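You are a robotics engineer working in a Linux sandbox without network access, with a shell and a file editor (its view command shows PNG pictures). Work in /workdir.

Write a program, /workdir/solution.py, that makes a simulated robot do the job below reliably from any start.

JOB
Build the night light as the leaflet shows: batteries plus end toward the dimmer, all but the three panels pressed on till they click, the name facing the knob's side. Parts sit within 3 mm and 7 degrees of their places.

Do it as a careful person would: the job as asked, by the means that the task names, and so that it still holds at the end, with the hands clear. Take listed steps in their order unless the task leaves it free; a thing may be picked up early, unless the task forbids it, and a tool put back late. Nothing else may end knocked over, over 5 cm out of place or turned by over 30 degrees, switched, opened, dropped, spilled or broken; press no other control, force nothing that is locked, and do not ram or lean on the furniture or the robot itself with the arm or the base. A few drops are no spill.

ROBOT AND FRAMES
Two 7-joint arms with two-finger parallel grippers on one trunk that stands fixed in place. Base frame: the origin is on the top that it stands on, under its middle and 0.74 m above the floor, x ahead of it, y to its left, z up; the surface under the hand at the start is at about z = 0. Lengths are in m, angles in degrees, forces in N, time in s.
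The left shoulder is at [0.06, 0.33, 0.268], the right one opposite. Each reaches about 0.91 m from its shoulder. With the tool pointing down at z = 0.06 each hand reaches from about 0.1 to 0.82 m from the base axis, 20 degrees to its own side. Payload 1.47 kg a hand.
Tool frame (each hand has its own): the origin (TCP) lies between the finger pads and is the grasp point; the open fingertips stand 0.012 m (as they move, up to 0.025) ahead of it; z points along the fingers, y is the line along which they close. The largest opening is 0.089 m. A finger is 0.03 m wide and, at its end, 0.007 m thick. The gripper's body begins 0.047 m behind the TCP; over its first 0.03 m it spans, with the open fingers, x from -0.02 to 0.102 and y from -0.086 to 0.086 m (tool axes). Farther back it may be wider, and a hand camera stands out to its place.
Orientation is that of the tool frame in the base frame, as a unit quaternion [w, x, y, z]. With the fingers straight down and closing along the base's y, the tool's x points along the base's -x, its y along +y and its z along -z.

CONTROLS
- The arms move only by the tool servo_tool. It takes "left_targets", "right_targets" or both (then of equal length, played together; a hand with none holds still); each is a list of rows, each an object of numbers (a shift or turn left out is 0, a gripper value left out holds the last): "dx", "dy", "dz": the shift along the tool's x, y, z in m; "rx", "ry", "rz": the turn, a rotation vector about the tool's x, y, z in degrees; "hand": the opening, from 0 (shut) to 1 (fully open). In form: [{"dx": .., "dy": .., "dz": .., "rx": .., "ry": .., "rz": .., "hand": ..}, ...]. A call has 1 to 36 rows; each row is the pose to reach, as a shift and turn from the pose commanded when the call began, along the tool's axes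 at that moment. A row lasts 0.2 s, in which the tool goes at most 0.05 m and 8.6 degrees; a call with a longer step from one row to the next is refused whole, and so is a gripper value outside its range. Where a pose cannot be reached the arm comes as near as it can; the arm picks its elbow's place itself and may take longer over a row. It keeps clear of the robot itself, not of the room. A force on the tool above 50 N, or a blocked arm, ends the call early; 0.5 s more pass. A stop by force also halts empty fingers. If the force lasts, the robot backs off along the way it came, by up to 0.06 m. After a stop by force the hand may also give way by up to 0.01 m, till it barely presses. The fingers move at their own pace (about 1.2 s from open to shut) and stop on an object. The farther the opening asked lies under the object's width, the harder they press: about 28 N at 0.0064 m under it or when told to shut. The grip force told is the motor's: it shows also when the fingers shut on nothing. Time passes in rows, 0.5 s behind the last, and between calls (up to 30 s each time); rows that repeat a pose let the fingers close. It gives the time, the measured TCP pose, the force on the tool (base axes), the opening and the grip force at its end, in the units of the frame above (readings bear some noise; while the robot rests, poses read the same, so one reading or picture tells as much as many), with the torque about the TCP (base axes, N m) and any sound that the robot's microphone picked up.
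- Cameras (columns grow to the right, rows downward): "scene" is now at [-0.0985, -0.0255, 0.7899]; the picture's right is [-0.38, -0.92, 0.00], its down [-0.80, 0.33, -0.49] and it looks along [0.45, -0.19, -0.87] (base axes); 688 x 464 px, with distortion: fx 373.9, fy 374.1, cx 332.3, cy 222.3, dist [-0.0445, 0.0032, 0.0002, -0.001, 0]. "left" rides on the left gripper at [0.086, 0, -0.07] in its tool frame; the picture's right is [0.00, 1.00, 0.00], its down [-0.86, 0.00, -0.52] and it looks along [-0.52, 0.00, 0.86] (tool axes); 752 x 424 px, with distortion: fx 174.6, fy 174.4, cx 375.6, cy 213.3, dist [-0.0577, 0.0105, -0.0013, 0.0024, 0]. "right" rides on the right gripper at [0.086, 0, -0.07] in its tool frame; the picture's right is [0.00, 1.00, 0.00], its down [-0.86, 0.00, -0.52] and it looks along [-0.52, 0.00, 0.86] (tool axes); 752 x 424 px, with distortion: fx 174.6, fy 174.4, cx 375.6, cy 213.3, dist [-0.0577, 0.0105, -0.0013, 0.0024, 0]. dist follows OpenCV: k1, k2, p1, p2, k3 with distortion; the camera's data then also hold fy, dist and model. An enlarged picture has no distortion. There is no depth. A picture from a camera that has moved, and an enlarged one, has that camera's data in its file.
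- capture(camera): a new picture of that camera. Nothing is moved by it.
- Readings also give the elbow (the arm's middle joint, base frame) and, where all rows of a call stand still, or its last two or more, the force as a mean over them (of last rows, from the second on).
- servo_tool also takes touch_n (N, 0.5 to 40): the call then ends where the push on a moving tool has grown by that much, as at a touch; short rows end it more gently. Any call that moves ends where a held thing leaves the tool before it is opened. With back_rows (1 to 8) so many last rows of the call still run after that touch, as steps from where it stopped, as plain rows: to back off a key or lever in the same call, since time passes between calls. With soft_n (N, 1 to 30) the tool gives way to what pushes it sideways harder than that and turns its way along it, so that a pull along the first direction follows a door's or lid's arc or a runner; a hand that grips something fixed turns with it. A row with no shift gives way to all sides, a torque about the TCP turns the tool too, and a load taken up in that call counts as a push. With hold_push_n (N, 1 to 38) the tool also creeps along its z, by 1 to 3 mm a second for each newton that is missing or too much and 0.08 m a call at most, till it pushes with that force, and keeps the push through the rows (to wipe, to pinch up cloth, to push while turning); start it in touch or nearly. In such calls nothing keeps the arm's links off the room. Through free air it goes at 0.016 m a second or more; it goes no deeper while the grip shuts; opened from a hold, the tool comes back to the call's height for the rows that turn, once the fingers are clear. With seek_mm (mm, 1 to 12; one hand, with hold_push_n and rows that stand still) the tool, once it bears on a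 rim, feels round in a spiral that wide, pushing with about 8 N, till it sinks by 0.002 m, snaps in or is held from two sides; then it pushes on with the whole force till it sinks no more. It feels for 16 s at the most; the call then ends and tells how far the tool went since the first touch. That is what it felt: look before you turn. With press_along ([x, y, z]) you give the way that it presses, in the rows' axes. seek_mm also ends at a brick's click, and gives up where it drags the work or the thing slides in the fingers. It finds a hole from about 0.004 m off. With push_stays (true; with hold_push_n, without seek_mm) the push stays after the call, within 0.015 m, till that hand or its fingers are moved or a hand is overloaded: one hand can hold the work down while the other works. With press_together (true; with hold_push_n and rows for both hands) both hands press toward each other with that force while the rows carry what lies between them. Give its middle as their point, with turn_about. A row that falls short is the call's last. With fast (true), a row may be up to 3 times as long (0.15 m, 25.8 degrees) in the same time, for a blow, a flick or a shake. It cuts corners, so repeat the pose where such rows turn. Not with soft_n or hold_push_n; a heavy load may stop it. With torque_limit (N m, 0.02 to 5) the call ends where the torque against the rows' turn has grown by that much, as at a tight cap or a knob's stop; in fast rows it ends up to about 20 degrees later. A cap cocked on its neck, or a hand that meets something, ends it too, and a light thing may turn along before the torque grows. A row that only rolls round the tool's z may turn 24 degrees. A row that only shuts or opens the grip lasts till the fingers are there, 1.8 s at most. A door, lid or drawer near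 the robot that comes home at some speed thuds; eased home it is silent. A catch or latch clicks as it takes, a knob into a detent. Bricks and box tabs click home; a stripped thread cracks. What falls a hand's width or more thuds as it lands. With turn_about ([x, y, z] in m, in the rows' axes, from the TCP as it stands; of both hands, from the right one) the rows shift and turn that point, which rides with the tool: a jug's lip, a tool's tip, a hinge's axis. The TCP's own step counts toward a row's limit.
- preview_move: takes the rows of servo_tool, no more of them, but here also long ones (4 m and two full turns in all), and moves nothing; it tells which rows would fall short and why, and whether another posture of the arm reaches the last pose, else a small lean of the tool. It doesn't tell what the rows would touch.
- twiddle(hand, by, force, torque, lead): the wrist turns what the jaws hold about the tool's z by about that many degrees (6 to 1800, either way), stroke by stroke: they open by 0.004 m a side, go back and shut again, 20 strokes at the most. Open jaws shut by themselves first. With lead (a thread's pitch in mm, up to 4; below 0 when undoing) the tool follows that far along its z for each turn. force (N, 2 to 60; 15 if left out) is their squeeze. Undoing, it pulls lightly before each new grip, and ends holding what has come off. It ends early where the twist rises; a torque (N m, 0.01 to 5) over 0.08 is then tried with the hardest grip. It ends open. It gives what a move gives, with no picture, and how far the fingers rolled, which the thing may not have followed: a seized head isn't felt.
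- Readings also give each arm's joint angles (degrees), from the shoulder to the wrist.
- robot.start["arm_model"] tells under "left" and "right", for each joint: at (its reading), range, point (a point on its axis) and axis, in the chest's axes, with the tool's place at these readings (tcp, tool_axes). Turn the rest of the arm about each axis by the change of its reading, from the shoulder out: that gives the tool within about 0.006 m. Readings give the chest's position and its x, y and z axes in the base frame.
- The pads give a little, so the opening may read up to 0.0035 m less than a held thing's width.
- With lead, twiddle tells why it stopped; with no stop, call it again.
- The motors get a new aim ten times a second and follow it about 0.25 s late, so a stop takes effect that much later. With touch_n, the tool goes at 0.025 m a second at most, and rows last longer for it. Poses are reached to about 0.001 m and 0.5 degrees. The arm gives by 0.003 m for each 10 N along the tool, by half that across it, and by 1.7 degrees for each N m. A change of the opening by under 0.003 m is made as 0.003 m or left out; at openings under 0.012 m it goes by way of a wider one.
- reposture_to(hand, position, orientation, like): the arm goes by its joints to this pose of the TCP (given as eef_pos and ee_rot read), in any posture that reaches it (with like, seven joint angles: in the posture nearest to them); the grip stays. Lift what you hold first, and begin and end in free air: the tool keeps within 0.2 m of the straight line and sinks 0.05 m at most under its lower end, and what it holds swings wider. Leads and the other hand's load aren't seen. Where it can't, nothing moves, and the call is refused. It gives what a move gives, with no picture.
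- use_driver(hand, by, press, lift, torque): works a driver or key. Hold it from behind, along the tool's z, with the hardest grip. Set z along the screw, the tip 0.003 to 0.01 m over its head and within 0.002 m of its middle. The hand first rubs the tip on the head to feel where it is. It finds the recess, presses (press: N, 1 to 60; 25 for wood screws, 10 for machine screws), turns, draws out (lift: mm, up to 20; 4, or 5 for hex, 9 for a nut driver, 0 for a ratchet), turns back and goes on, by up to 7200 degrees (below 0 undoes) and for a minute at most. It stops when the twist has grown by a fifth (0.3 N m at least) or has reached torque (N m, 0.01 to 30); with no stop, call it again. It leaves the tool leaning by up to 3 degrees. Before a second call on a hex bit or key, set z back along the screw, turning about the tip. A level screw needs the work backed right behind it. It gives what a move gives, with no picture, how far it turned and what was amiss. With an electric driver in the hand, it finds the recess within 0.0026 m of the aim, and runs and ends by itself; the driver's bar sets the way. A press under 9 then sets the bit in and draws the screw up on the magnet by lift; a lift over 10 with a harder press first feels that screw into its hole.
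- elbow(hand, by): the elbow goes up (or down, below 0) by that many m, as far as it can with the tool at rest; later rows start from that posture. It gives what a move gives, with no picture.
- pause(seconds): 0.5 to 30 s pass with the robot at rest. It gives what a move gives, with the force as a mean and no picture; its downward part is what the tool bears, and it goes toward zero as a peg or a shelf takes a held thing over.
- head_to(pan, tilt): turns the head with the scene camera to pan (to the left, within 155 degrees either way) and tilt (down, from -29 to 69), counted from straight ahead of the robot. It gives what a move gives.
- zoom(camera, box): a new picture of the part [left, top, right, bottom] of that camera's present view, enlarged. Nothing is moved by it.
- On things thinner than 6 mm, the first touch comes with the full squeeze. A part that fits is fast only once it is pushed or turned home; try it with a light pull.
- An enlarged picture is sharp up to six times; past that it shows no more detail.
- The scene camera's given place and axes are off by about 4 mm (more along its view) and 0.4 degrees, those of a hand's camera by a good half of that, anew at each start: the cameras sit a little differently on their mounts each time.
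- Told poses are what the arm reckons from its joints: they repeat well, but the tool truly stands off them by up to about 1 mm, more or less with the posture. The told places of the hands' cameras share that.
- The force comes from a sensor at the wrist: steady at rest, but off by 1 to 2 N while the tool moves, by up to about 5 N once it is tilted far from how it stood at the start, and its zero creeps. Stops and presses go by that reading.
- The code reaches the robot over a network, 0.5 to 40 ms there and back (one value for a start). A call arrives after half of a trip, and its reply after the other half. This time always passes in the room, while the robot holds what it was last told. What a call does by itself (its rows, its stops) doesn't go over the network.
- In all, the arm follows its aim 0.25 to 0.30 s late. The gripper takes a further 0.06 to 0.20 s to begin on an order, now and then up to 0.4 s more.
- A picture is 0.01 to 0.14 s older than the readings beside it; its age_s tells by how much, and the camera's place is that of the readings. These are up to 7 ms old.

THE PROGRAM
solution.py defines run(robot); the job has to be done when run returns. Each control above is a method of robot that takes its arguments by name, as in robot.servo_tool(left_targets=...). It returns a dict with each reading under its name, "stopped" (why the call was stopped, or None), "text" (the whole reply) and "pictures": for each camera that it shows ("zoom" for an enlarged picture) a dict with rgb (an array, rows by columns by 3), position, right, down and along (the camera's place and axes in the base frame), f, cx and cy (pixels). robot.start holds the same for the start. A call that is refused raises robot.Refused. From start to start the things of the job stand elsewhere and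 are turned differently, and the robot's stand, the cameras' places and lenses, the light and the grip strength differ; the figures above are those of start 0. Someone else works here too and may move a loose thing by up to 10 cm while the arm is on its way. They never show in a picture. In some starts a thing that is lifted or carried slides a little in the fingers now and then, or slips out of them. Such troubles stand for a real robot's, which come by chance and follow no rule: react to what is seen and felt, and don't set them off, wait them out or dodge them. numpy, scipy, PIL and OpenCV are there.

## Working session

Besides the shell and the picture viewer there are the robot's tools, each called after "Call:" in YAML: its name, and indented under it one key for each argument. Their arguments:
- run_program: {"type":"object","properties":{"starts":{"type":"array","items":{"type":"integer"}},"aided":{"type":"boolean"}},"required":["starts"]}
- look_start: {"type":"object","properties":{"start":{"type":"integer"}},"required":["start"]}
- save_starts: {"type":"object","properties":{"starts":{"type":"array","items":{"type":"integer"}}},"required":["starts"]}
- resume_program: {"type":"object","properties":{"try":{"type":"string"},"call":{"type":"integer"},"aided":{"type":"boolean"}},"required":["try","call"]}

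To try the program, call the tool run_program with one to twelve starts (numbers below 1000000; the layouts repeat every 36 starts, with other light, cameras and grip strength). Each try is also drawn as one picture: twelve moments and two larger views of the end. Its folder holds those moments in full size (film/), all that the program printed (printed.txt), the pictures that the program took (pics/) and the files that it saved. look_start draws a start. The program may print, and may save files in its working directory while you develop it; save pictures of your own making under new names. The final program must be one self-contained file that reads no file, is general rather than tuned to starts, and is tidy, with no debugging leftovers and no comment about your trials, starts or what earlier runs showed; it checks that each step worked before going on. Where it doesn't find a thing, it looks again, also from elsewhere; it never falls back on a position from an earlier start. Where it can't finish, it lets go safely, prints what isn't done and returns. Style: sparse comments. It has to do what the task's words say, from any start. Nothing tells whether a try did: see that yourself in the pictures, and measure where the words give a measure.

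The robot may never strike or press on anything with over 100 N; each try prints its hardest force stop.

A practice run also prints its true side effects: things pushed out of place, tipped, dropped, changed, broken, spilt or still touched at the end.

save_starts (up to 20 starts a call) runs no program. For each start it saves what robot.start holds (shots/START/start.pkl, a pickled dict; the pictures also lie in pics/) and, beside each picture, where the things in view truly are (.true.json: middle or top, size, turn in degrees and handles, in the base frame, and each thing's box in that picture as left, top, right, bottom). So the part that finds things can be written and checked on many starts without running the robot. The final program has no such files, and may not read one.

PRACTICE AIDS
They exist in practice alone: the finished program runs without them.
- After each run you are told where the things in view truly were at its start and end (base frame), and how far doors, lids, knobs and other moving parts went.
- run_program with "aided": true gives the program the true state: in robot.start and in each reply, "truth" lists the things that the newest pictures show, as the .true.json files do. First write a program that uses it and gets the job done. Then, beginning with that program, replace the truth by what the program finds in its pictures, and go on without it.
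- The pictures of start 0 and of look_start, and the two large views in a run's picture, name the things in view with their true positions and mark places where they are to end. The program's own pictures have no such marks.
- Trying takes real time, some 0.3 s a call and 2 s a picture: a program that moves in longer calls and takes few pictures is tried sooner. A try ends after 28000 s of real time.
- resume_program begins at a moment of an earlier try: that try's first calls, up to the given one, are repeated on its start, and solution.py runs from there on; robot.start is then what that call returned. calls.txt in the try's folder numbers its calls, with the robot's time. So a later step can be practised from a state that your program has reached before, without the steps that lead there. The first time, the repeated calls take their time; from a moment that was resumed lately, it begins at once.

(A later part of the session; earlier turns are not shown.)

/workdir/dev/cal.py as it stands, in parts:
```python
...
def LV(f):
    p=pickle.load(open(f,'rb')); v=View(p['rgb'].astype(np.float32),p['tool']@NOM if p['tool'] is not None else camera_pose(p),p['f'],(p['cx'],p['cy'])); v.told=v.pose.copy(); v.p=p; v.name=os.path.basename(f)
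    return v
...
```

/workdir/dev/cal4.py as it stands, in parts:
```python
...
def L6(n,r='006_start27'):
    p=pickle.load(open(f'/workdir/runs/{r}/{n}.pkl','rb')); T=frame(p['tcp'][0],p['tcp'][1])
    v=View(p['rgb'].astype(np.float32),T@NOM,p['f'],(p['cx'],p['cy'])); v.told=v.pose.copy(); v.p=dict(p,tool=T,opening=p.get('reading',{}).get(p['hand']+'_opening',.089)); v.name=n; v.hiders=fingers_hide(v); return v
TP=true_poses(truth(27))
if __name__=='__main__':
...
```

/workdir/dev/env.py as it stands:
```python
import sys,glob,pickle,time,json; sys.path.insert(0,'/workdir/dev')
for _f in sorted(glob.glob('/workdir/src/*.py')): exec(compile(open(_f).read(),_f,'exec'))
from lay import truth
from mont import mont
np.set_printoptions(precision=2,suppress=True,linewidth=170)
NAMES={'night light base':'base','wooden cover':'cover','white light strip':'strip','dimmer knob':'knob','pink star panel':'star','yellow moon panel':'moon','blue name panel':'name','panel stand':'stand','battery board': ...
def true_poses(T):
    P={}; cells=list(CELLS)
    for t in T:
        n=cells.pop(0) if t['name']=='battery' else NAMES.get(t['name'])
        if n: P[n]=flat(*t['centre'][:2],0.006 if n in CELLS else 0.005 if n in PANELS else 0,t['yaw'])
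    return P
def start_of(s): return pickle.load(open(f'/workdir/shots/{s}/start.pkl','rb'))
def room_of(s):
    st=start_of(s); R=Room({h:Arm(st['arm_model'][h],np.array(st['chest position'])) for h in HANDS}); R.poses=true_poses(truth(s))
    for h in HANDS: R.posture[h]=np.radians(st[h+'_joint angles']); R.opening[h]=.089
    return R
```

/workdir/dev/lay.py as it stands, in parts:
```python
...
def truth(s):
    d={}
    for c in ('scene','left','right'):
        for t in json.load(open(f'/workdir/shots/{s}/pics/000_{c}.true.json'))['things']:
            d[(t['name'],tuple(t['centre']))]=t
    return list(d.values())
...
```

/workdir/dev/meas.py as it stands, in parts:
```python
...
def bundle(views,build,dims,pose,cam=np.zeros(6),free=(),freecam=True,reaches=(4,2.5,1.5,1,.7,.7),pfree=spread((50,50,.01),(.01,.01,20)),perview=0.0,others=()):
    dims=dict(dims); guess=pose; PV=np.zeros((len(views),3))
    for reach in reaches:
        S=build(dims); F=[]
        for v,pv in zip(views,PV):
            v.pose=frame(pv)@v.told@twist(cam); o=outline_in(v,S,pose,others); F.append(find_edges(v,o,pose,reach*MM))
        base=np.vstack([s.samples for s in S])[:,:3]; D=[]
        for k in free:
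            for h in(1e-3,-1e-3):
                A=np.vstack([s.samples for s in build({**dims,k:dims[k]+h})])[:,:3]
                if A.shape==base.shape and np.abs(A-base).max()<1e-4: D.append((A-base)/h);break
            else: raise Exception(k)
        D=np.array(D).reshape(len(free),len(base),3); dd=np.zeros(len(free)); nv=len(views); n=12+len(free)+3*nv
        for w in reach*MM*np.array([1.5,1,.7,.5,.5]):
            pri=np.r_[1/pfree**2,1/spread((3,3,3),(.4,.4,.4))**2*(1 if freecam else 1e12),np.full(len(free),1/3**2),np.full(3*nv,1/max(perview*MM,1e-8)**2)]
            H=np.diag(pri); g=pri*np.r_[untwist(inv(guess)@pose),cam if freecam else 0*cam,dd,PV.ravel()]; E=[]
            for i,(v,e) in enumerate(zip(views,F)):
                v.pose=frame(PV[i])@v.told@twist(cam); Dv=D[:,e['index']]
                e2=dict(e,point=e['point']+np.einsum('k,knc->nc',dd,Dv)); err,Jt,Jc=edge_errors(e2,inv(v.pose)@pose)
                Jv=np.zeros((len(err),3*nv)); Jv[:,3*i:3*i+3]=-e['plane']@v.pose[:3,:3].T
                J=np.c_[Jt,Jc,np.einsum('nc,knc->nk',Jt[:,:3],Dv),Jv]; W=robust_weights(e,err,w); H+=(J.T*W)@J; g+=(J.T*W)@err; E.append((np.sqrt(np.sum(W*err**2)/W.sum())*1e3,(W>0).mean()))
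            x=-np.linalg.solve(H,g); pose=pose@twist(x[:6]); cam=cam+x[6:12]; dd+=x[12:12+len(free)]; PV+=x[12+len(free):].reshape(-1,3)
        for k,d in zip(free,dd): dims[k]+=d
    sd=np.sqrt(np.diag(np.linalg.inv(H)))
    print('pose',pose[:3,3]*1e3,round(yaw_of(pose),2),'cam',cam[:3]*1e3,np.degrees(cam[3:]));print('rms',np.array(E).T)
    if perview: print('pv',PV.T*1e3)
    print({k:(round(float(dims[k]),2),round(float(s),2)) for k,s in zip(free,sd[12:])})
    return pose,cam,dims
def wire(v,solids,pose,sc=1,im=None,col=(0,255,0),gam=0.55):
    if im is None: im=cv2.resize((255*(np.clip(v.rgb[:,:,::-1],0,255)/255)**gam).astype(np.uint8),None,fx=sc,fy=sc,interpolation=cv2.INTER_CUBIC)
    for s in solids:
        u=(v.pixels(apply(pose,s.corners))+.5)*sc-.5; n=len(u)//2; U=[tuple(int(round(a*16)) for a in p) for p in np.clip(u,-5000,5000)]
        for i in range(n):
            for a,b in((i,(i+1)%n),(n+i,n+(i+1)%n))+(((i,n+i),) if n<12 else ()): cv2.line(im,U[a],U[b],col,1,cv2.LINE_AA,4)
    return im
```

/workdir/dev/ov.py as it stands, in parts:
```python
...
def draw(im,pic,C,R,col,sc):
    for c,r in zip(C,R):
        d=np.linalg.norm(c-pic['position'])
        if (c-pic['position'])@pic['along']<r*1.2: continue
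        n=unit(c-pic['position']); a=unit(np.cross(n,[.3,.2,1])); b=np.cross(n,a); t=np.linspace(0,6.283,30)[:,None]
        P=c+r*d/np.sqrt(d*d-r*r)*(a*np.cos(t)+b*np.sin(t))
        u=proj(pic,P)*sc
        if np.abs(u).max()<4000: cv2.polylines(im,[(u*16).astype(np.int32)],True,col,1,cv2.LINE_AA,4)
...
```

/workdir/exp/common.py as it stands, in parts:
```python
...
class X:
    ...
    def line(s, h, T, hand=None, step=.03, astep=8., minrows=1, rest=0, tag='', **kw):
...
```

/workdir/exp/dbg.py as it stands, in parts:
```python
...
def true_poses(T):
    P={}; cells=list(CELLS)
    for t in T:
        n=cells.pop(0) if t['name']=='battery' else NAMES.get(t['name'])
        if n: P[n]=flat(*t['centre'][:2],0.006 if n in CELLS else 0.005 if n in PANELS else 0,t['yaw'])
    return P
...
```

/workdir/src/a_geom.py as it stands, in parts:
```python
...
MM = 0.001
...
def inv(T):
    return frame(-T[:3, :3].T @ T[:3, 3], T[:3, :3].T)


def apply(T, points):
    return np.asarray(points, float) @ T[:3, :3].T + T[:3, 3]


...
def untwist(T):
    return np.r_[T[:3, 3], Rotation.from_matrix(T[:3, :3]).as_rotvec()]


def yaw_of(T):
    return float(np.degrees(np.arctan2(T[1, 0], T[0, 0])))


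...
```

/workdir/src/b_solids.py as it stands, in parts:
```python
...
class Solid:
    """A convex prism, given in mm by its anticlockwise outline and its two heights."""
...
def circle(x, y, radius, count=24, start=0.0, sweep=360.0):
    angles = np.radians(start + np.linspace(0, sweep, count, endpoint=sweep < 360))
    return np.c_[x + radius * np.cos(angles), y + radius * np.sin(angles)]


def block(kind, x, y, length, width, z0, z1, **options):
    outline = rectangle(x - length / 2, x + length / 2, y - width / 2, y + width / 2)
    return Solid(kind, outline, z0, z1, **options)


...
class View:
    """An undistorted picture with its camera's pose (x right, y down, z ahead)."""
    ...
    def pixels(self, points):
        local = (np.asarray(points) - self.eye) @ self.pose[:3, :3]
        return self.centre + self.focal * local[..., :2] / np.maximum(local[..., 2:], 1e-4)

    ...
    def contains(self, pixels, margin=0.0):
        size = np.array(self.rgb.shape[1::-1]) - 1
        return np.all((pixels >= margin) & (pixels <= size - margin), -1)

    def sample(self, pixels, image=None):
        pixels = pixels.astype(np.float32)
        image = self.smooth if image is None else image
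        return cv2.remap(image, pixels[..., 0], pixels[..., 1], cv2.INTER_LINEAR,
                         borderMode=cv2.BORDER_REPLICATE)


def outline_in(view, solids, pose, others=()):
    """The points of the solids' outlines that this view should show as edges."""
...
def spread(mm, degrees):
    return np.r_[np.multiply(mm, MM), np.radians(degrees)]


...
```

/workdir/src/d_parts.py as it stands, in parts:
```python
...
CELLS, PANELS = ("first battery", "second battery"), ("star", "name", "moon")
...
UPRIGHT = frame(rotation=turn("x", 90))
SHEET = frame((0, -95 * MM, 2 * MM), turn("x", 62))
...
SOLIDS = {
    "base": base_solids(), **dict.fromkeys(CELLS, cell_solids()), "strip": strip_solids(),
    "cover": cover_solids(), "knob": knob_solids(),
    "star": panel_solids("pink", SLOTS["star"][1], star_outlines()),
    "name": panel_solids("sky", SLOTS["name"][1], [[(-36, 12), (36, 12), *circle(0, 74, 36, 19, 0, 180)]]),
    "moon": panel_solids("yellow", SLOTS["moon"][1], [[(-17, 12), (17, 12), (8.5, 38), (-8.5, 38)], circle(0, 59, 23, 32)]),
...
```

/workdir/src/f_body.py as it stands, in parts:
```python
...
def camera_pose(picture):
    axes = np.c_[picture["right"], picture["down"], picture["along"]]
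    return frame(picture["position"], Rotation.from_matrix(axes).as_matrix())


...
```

```bash
cd /workdir/dev; sed -i "s/^TP=true_poses(truth(27))/TP=true_poses(pickle.load(open('..\/runs\/013_start27\/b4.pkl','rb'))['reading']['truth']); TP.update(true_poses(truth(27)))/" cal4.py; python3 cal4.py | grep -v '^ \[\|^pv'
```

```text
['base0', 'base1', 'base2', 'base3', 'base4', 'base5', 'base6', 'base8', 'base9', 'base10']
pose [246.82 -62.23  -0.  ] 76.95 cam [ 1.63  1.45 -0.23] [ 0.02 -0.24  0.23]
rms [[0.07 0.09 0.09 0.09 0.1  0.06 0.09 0.07 0.1  0.12]
{}
pose [392.08 266.46  -0.  ] 42.32 cam [ 1.63  1.45 -0.23] [ 0.02 -0.24  0.23]
rms [[0.03 0.03 0.04 0.03]
{'h': (14.57, 0.13), 's': (4.42, 0.04), 'L': (156.0, 3.0), 'W': (14.0, 3.0)}
pose [113.56 120.65   6.  ] -76.43 cam [ 1.63  1.45 -0.23] [ 0.02 -0.24  0.23]
rms [[0.1  0.11 0.09 0.12]
{'z': (1.27, 0.21), 'r': (6.94, 0.03), 'm': (10.18, 0.07)}
pose [162.16 132.44   6.  ] -76.49 cam [ 1.63  1.45 -0.23] [ 0.02 -0.24  0.23]
rms [[0.11 0.11 0.09 0.1 ]
{'z': (1.24, 0.21), 'r': (6.98, 0.03), 'm': (10.19, 0.07)}
pose [ 239.62 -252.39   -0.  ] -6.07 cam [ 0.15  1.45 -2.49] [ 0.07 -0.06  0.31]
rms [[0.12 0.1  0.06 0.13]
{'hx': (68.2, 0.09), 'hy': (-11.11, 0.08), 'hr': (5.68, 0.06), 'sy': (13.06, 0.03), 'sl': (0.12, 0.11), 'sw': (4.98, 0.04)}
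```

View /workdir/pics/m.png

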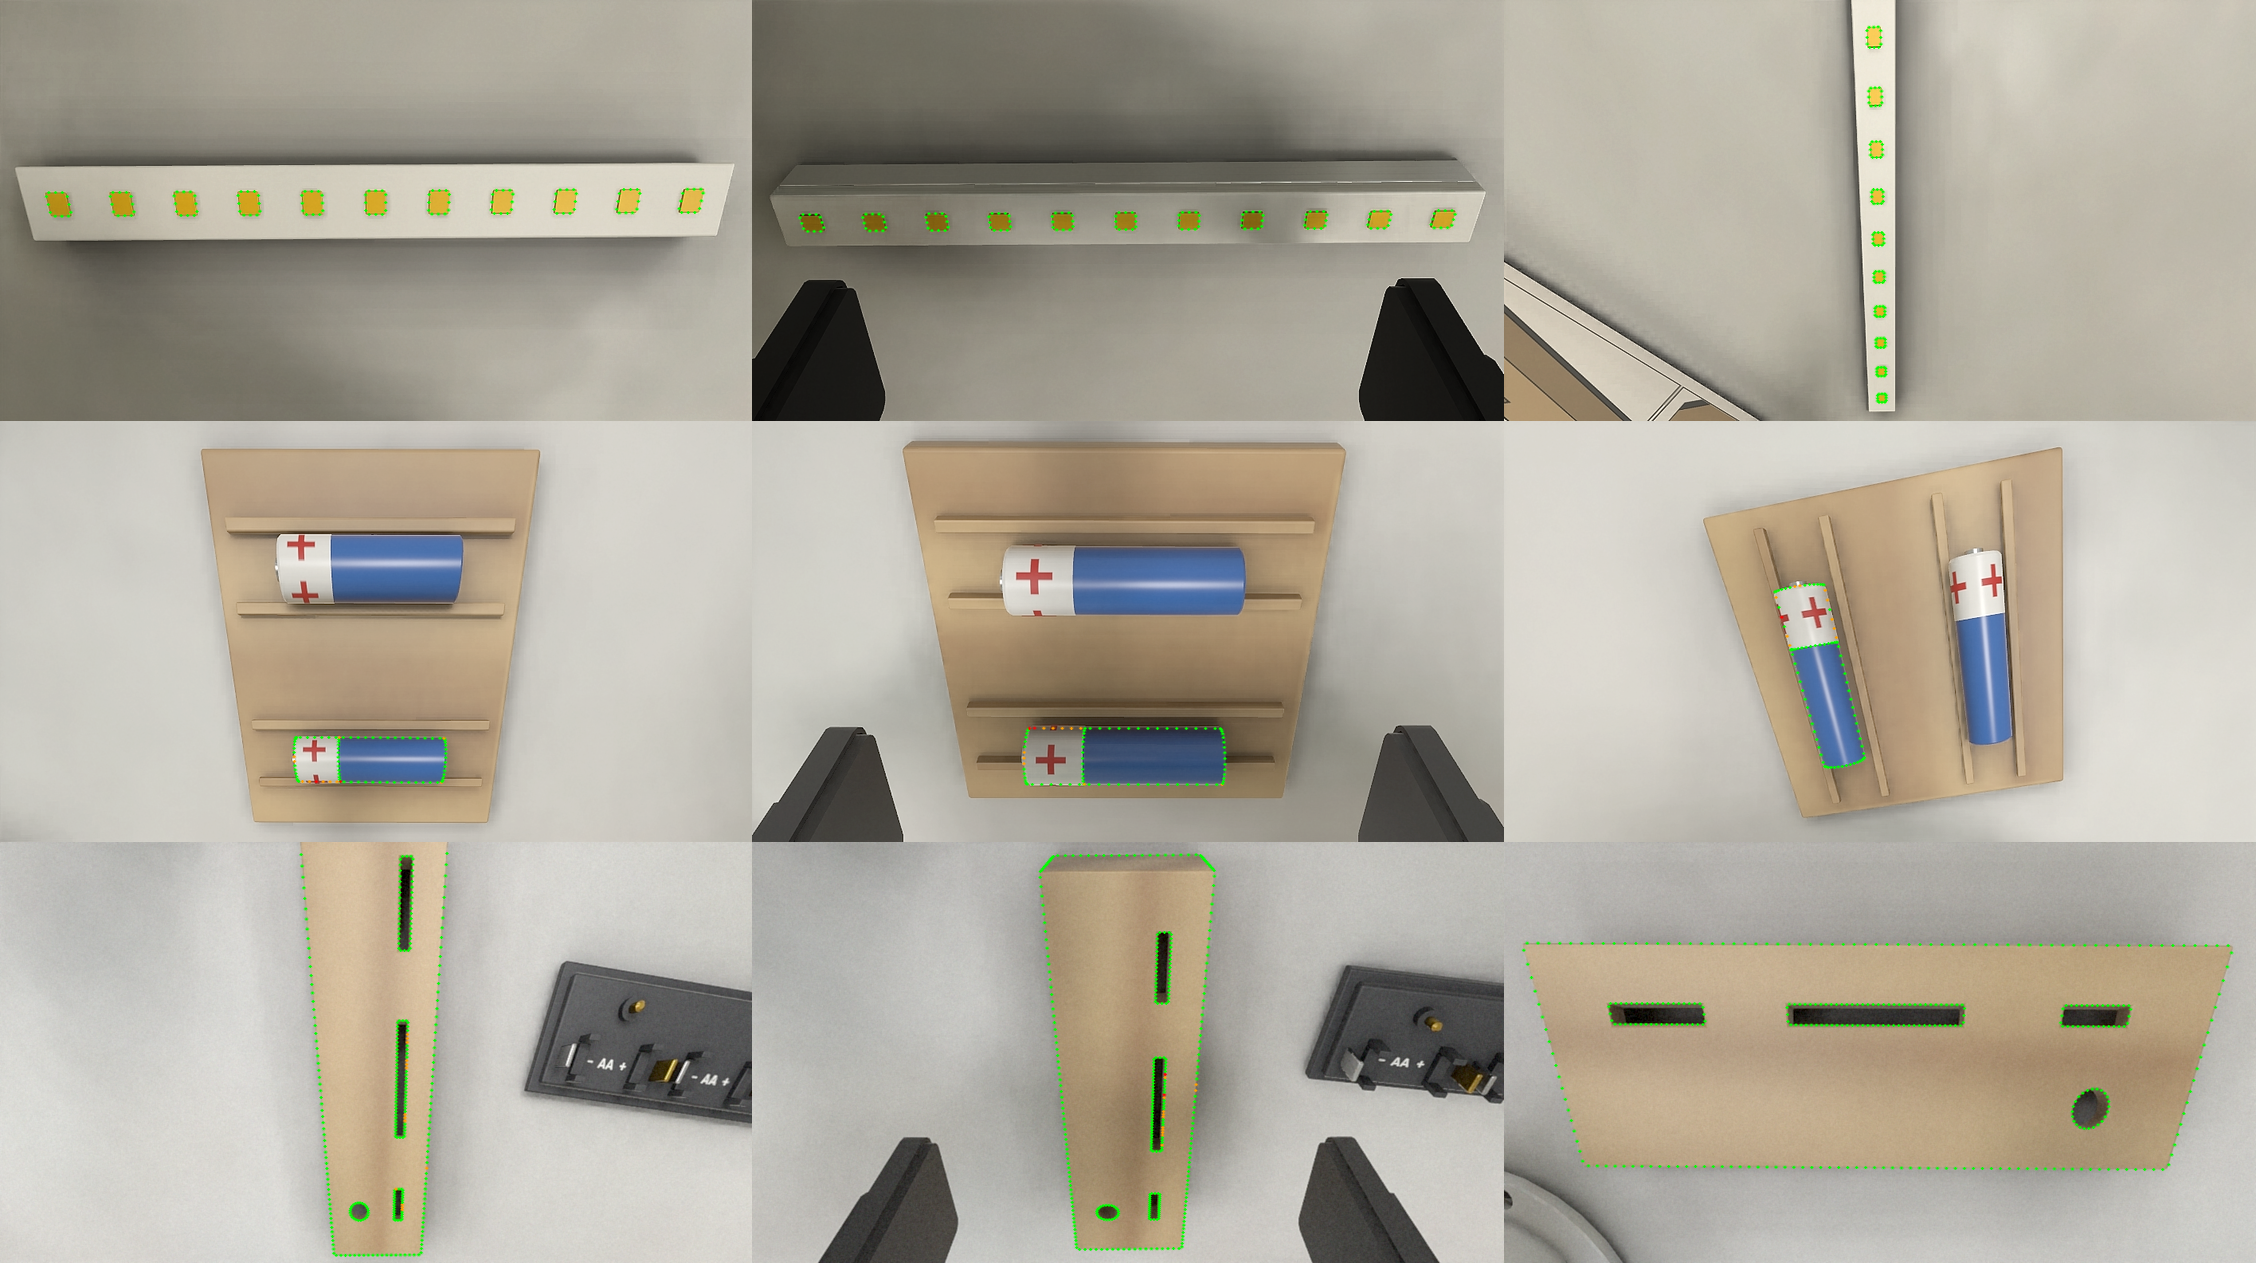

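```bash
cd /workdir/dev; cat > cal5.py <<'E'
from cal4 import *
cam=pickle.load(open('cam27.pkl','rb'))['right']; ims=[]
def pb(kind,outs,t=4): return [Solid(kind,o,-t/2,t/2,UPRIGHT,pitch=1.5) for o in outs]
def star_b(d):
    inner,outer=circle(0,d['c'],d['ri'],5,54),circle(0,d['c'],d['ro'],5,90)
    return pb('pink',[[(-d['s'],12),(d['s'],12),(d['n'],d['zn']),(-d['n'],d['zn'])],[(-d['n'],d['zn']),(d['n'],d['zn']),(d['n'],50),(-d['n'],50)],inner]+[[inner[i],outer[i],inner[(i+1)%5]] for i in range(5)],d['t'])
def moon_b(d): return pb('yellow',[[(-d['s'],12),(d['s'],12),(d['n'],d['zn']),(-d['n'],d['zn'])],circle(0,d['c'],d['r'],32)],d['t'])
def name_b(d): return pb('sky',[[(-d['s'],12),(d['s'],12),*circle(0,d['c'],d['r'],19,0,180)]],d['t'])
V=[L6(f'stand{i}') for i in range(4)]
def stand_b(d): return [block('wood',0,0,d['L'],d['W'],0,d['h'],pitch=4)]
oth=[(SOLIDS[n],TP[n]) for n in PANELS]
PS,_,d=bundle(V,stand_b,dict(L=260,W=50,h=17),TP['stand'],cam=cam,freecam=False,free=['L','W','h'],perview=.2,reaches=(6,3,2,1.2,.8,.8),others=oth)
for n,f,b,d in(('star','pink',star_b,dict(c=56,ri=12,ro=25,s=13,n=7,zn=39,t=4)),('moon','yell',moon_b,dict(s=17,n=8.5,zn=38,c=59,r=23,t=4)),('name','blue',name_b,dict(s=36,c=74,r=36,t=4))):
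    W=[L6(f'{f}{i}') for i in(1,2,3)]; oth=[(SOLIDS['stand'],PS)]+[(SOLIDS[m],TP[m]) for m in PANELS if m!=n]
    P,_,d=bundle(W,b,d,TP[n],cam=cam,freecam=False,free=list(d),perview=.2,reaches=(6,3,2,1.2,.8,.8),others=oth,pfree=spread((5,.01,5),(1.5,5,1.5))[[0,2,1,3,5,4]])
    print(n,untwist(inv(PS)@P)*[1e3,1e3,1e3,57.3,57.3,57.3])
    ims+=[draw(v,b(d),P,others=oth,gam=1) for v in W]
cv2.imwrite('../pics/m.png',np.vstack([np.hstack(ims[i:i+3]) for i in(0,3,6)]))
E
python3 cal5.py | grep -v '^ \[\|^pv'
```

```text
numpy/_core/fromnumeric.py:3860: RuntimeWarning: Mean of empty slice.
  return _methods._mean(a, axis=axis, dtype=dtype,
numpy/_core/_methods.py:144: RuntimeWarning: invalid value encountered in scalar divide
  ret = ret.dtype.type(ret / rcount)
Traceback (most recent call last):
  File "/workdir/dev/cal5.py", line 12, in <module>
    PS,_,d=bundle(V,stand_b,dict(L=260,W=50,h=17),TP['stand'],cam=cam,freecam=False,free=['L','W','h'],perview=.2,reaches=(6,3,2,1.2,.8,.8),others=oth)
           ~~~~~~^^^^^^^^^^^^^^^^^^^^^^^^^^^^^^^^^^^^^^^^^^^^^^^^^^^^^^^^^^^^^^^^^^^^^^^^^^^^^^^^^^^^^^^^^^^^^^^^^^^^^^^^^^^^^^^^^^^^^^^^^^^^^^^^^^^^^^
  File "/workdir/dev/meas.py", line 23, in bundle
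    v.pose=frame(pv)@v.told@twist(cam); o=outline_in(v,S,pose,others); F.append(find_edges(v,o,pose,reach*MM))
                                                                                ~~~~~~~~~~^^^^^^^^^^^^^^^^^^^
  File "<string>", line 240, in find_edges
ValueError: cannot convert float NaN to integer
```

View /workdir/pics/m.png

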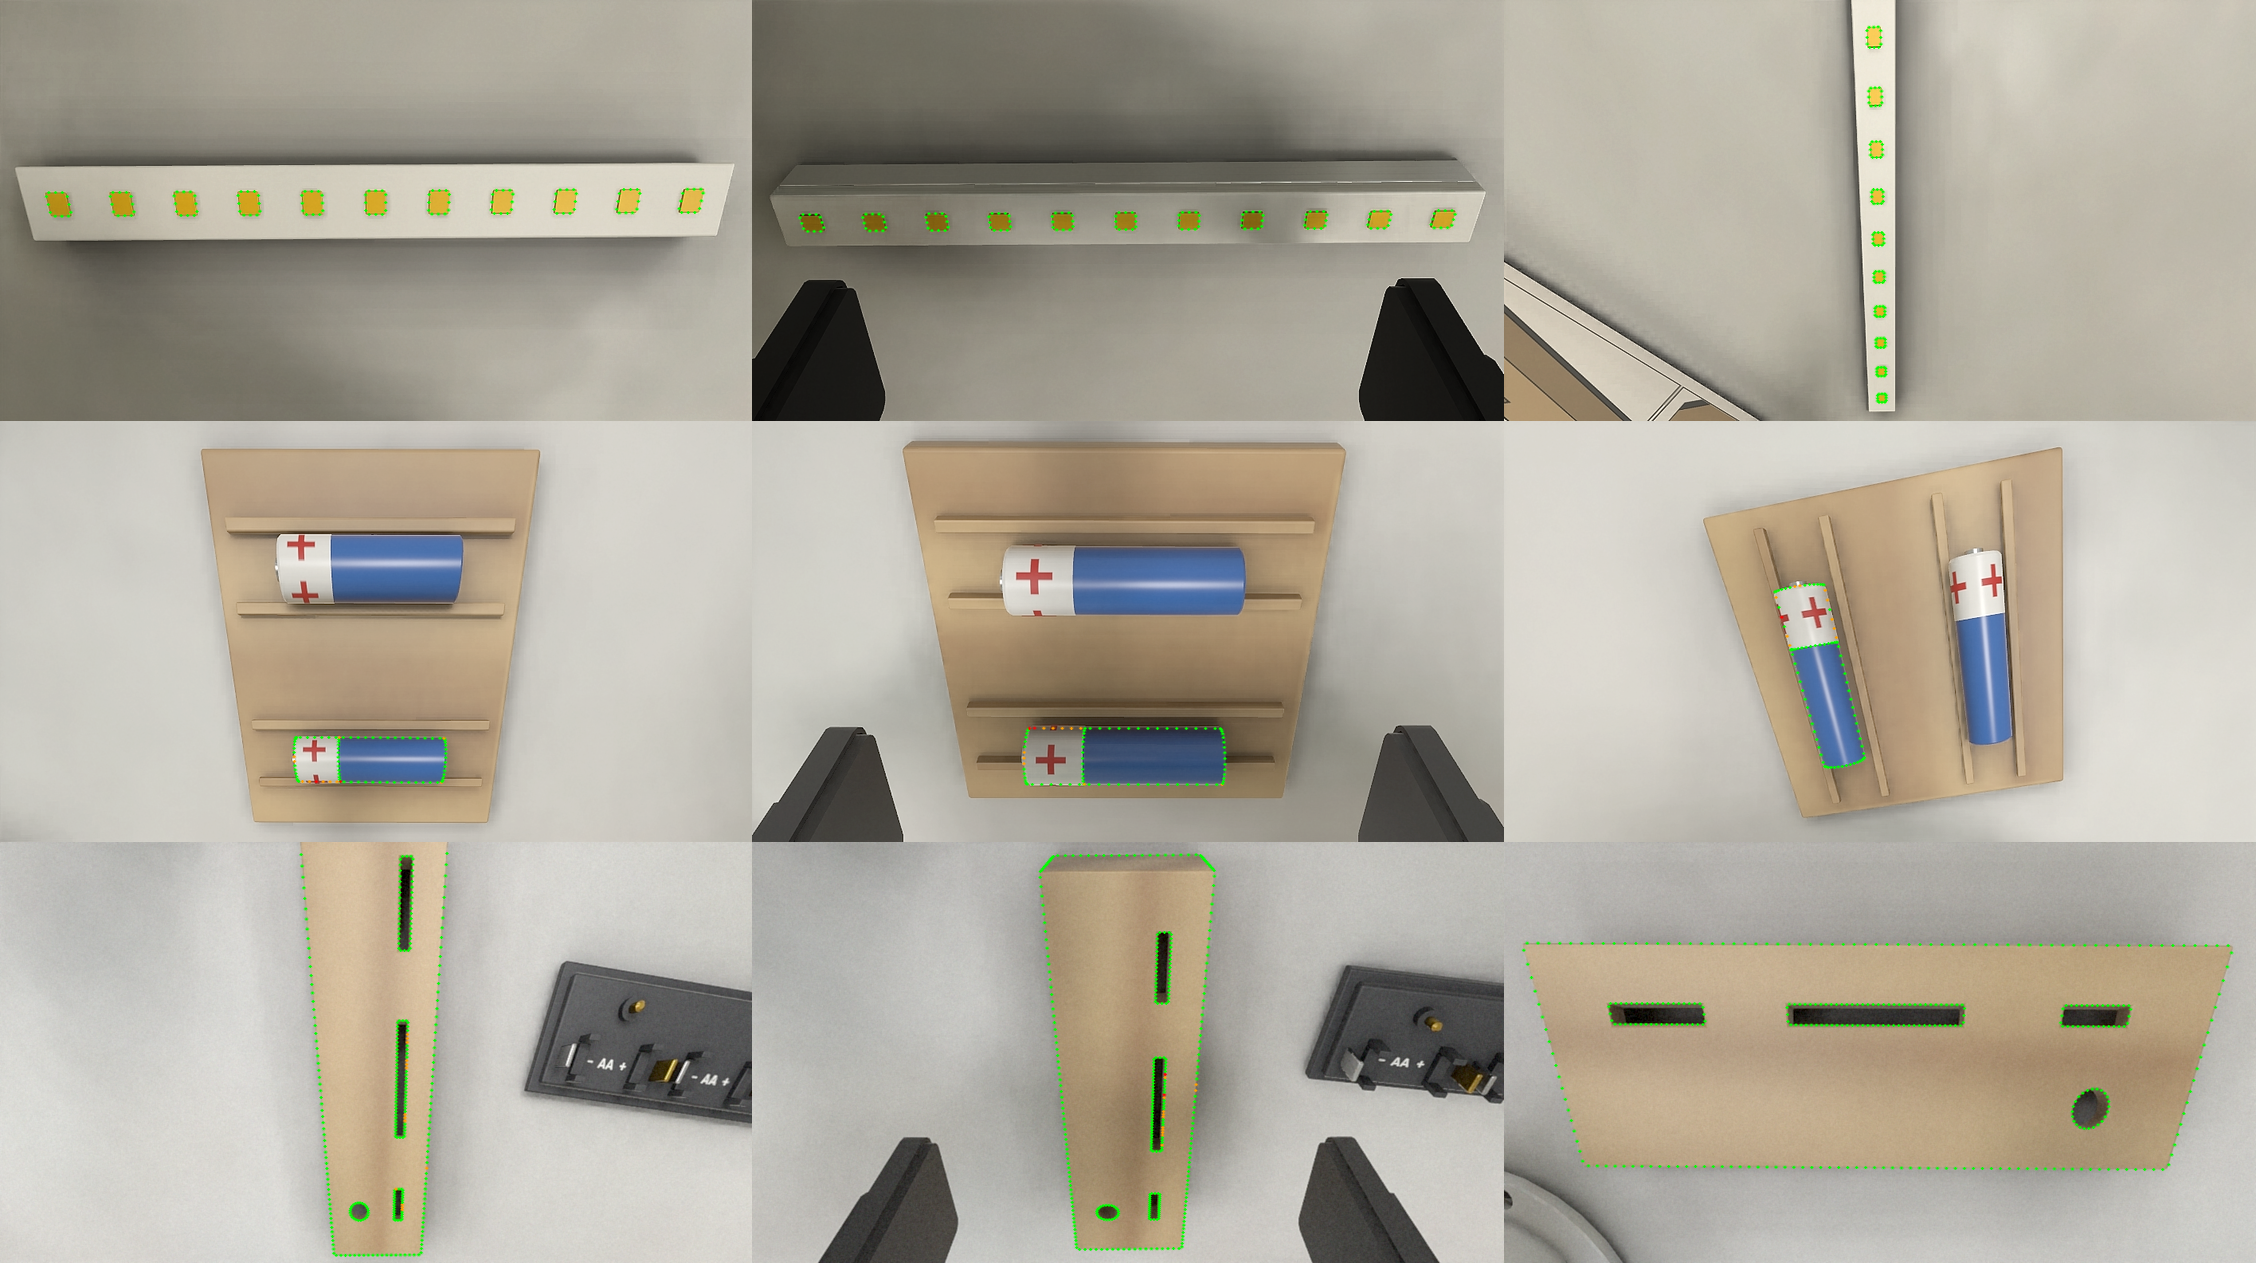

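```bash
cd /workdir/dev; rm ../pics/m.png; sed -i 's/^    dims=dict(dims); guess=pose; PV=/    views=[v for v in views if len(outline_in(v,build(dims),pose,others)["point"])>8]; dims=dict(dims); guess=pose; PV=/' meas.py; python3 cal5.py | grep -v '^ \[\|^pv'
```

```text
numpy/_core/fromnumeric.py:3860: RuntimeWarning: Mean of empty slice.
  return _methods._mean(a, axis=axis, dtype=dtype,
numpy/_core/_methods.py:144: RuntimeWarning: invalid value encountered in scalar divide
  ret = ret.dtype.type(ret / rcount)
Traceback (most recent call last):
  File "/workdir/dev/cal5.py", line 12, in <module>
    PS,_,d=bundle(V,stand_b,dict(L=260,W=50,h=17),TP['stand'],cam=cam,freecam=False,free=['L','W','h'],perview=.2,reaches=(6,3,2,1.2,.8,.8),others=oth)
           ~~~~~~^^^^^^^^^^^^^^^^^^^^^^^^^^^^^^^^^^^^^^^^^^^^^^^^^^^^^^^^^^^^^^^^^^^^^^^^^^^^^^^^^^^^^^^^^^^^^^^^^^^^^^^^^^^^^^^^^^^^^^^^^^^^^^^^^^^^^^
  File "/workdir/dev/meas.py", line 23, in bundle
    v.pose=frame(pv)@v.told@twist(cam); o=outline_in(v,S,pose,others); F.append(find_edges(v,o,pose,reach*MM))
                                                                                ~~~~~~~~~~^^^^^^^^^^^^^^^^^^^
  File "<string>", line 240, in find_edges
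ValueError: cannot convert float NaN to integer
```

```bash
cd /workdir/dev; cat > t3.py <<'E'
from cal4 import *
print({k:(v[:3,3],yaw_of(v)) for k,v in TP.items() if k in (*PANELS,'stand')})
ims=[]
for n in ['stand0','stand1','stand2','stand3','pink1','pink2','pink3','yell1','blue1']:
    v=L6(n); im=None
    for m in (*PANELS,'stand'): im=wire(v,SOLIDS[m],TP[m],im=im,gam=1)
    ims.append(im); print(n,len(outline_in(v,SOLIDS['stand'],TP['stand'])['point']),v.p['hand'])
cv2.imwrite('../pics/m.png',cv2.resize(np.vstack([np.hstack(ims[i:i+3]) for i in(0,3,6)]),None,fx=.8,fy=.8,interpolation=cv2.INTER_AREA))
E
python3 t3.py
```

```text
{'moon': (array([ 0.47, -0.21,  0.01]), -84.0), 'name': (array([ 0.48, -0.3 ,  0.01]), -84.0), 'star': (array([ 0.46, -0.13,  0.01]), -84.0), 'stand': (array([ 0.47, -0.23,  0.  ]), -84.0)}
stand0 162 right
stand1 154 right
stand2 162 right
stand3 45 right
pink1 28 right
pink2 28 right
pink3 0 right
yell1 0 right
blue1 61 right
```

View /workdir/pics/m.png

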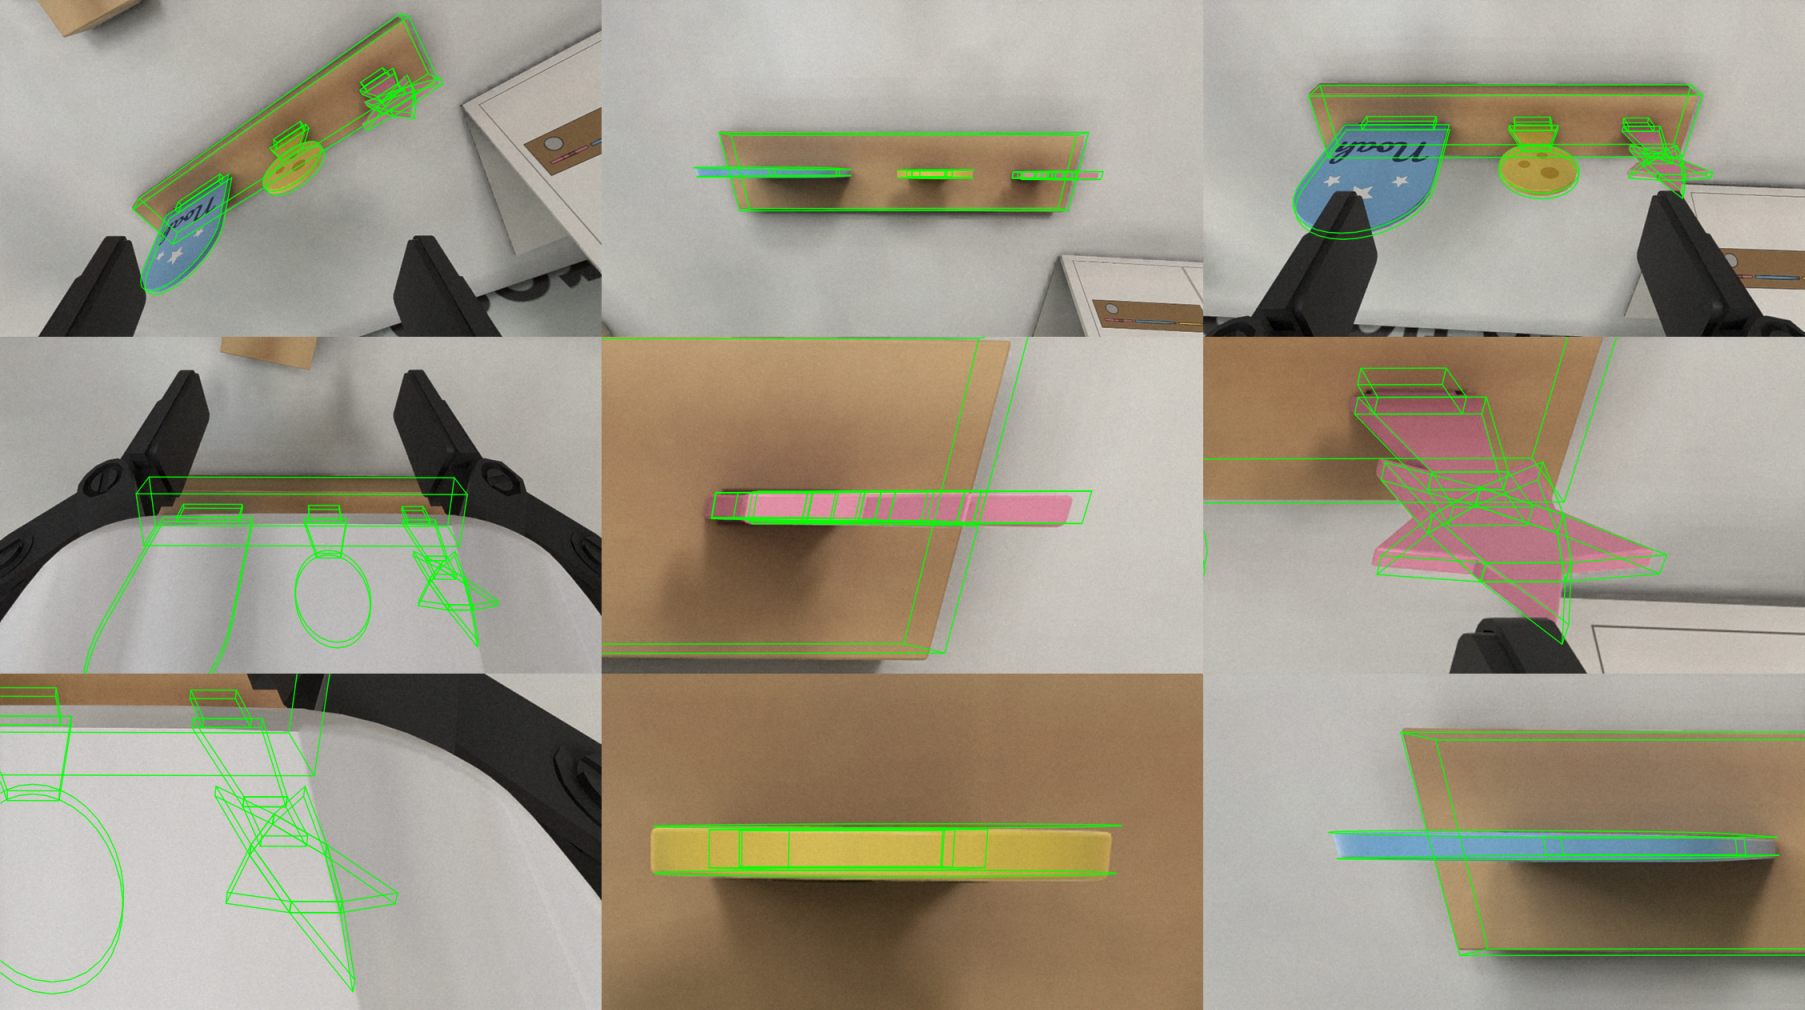

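```bash
cd /workdir/dev; sed -i "s/for i in range(4)\]/for i in range(3)]/; s/W=\[L6(f'{f}{i}') for i in(1,2,3)\]/W=[L6(f'{f}2'),L6('stand0'),L6('stand2'),L6(f'{f}1'),L6('stand1')]/; s/for v in W\]/for v in W[:3]]/" cal5.py; python3 cal5.py | grep -v '^ \[\|^pv' && python3 -c "
import cv2; im=cv2.imread('../pics/m.png'); cv2.imwrite('../pics/m.png',cv2.resize(im,None,fx=.8,fy=.8,interpolation=cv2.INTER_AREA))"
```

```text
pose [ 473.38 -226.2     0.  ] -84.87 cam [ 0.15  1.45 -2.49] [ 0.07 -0.06  0.31]
rms [[0.17 0.17 0.14]
{'L': (260.75, 0.38), 'W': (50.58, 0.15), 'h': (16.01, 0.33)}
pose [ 464.18 -131.51    5.  ] -84.86 cam [ 0.15  1.45 -2.49] [ 0.07 -0.06  0.31]
rms [[0.08 0.14 0.11 0.09 0.12]
{'c': (56.62, 0.16), 'ri': (11.82, 0.13), 'ro': (24.67, 0.09), 's': (12.72, 0.1), 'n': (5.95, 0.68), 'zn': (41.3, 2.89), 't': (4.11, 0.04)}
star [-95.13  -0.69   5.    -0.23   0.13   0.01]
pose [ 471.07 -206.39    5.  ] -84.86 cam [ 0.15  1.45 -2.49] [ 0.07 -0.06  0.31]
rms [[0.06 0.13 0.09 0.03 0.09]
{'s': (17.0, 0.11), 'n': (7.88, 1.01), 'zn': (38.02, 2.83), 'c': (59.7, 0.18), 'r': (22.76, 0.04), 't': (3.85, 0.06)}
moon [-19.93  -0.53   5.    -0.     0.13   0.01]
pose [ 479.52 -300.76    5.  ] -84.85 cam [ 0.15  1.45 -2.49] [ 0.07 -0.06  0.31]
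rms [[0.07 0.14 0.13 0.06 0.1 ]
{'s': (35.59, 0.08), 'c': (74.79, 0.17), 'r': (35.61, 0.07), 't': (4.03, 0.04)}
name [74.81 -0.55  5.   -0.    0.12  0.02]
```

```bash
cd /workdir/dev
cat > t4.py <<'E'
from cal import *
print([ (s,round(yaw_of(true_poses(truth(s))['leaflet']))) for s in range(36)])
p=pickle.load(open('../runs/014_start14/s.pkl','rb')); P=pickle.load(open('../runs/014_start14/truth.pkl','rb'))['leaflet']
K=np.array([[p['f'],0,p['cx']],[0,p['fy'],p['cy']],[0,0,1]]); v=View(cv2.undistort(p['rgb'],K,p['dist']).astype(np.float32),camera_pose(p),p['f'],(p['cx'],p['cy']))
u,w=np.meshgrid(np.arange(-220,220,.5),np.arange(310,-10,-.5)); X=apply(P@SHEET,np.stack([u,w,0*u],-1)*MM); im=v.sample(v.pixels(X),v.rgb).astype(np.uint8)[:,:,::-1].copy()
for a in range(-200,201,50): cv2.line(im,((a+220)*2,0),((a+220)*2,640),(0,200,0),1); cv2.putText(im,str(a),((a+220)*2,12),0,.4,(0,0,255))
for a in range(0,301,50): cv2.line(im,(0,(310-a)*2),(880,(310-a)*2),(0,200,0),1); cv2.putText(im,str(a),(0,(310-a)*2),0,.4,(0,0,255))
T=[LV(f'../runs/014_start14/s{i}.pkl') for i in range(6)]
x,y=np.meshgrid(np.arange(.62,-.02,-.001),np.arange(.6,-.6,-.001),indexing='ij'); X=np.stack([x,y,0*x],-1); M=np.zeros((*x.shape,3),np.float32)
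for t in T: px=t.pixels(X); ok=t.contains(px); M[ok]=t.sample(px,t.rgb)[ok]
cv2.imwrite('../pics/m.png',np.hstack([im,M[:640,:,::-1].astype(np.uint8)]))
E
python3 t4.py
```

```text
[(0, -93), (1, -82), (2, -92), (3, -47), (4, -89), (5, -93), (6, -90), (7, -91), (8, -95), (9, -89), (10, -98), (11, -90), (12, -90), (13, -47), (14, -93), (15, -96), (16, -80), (17, -53), (18, -92), (19, -93), (20, -85), (21, -99), (22, -97), (23, -43), (24, -88), (25, -86), (26, -87), (27, -87), (28, -85), (29, -99), (30, -91), (31, -90), (32, -87), (33, -89), (34, -87), (35, -92)]
```

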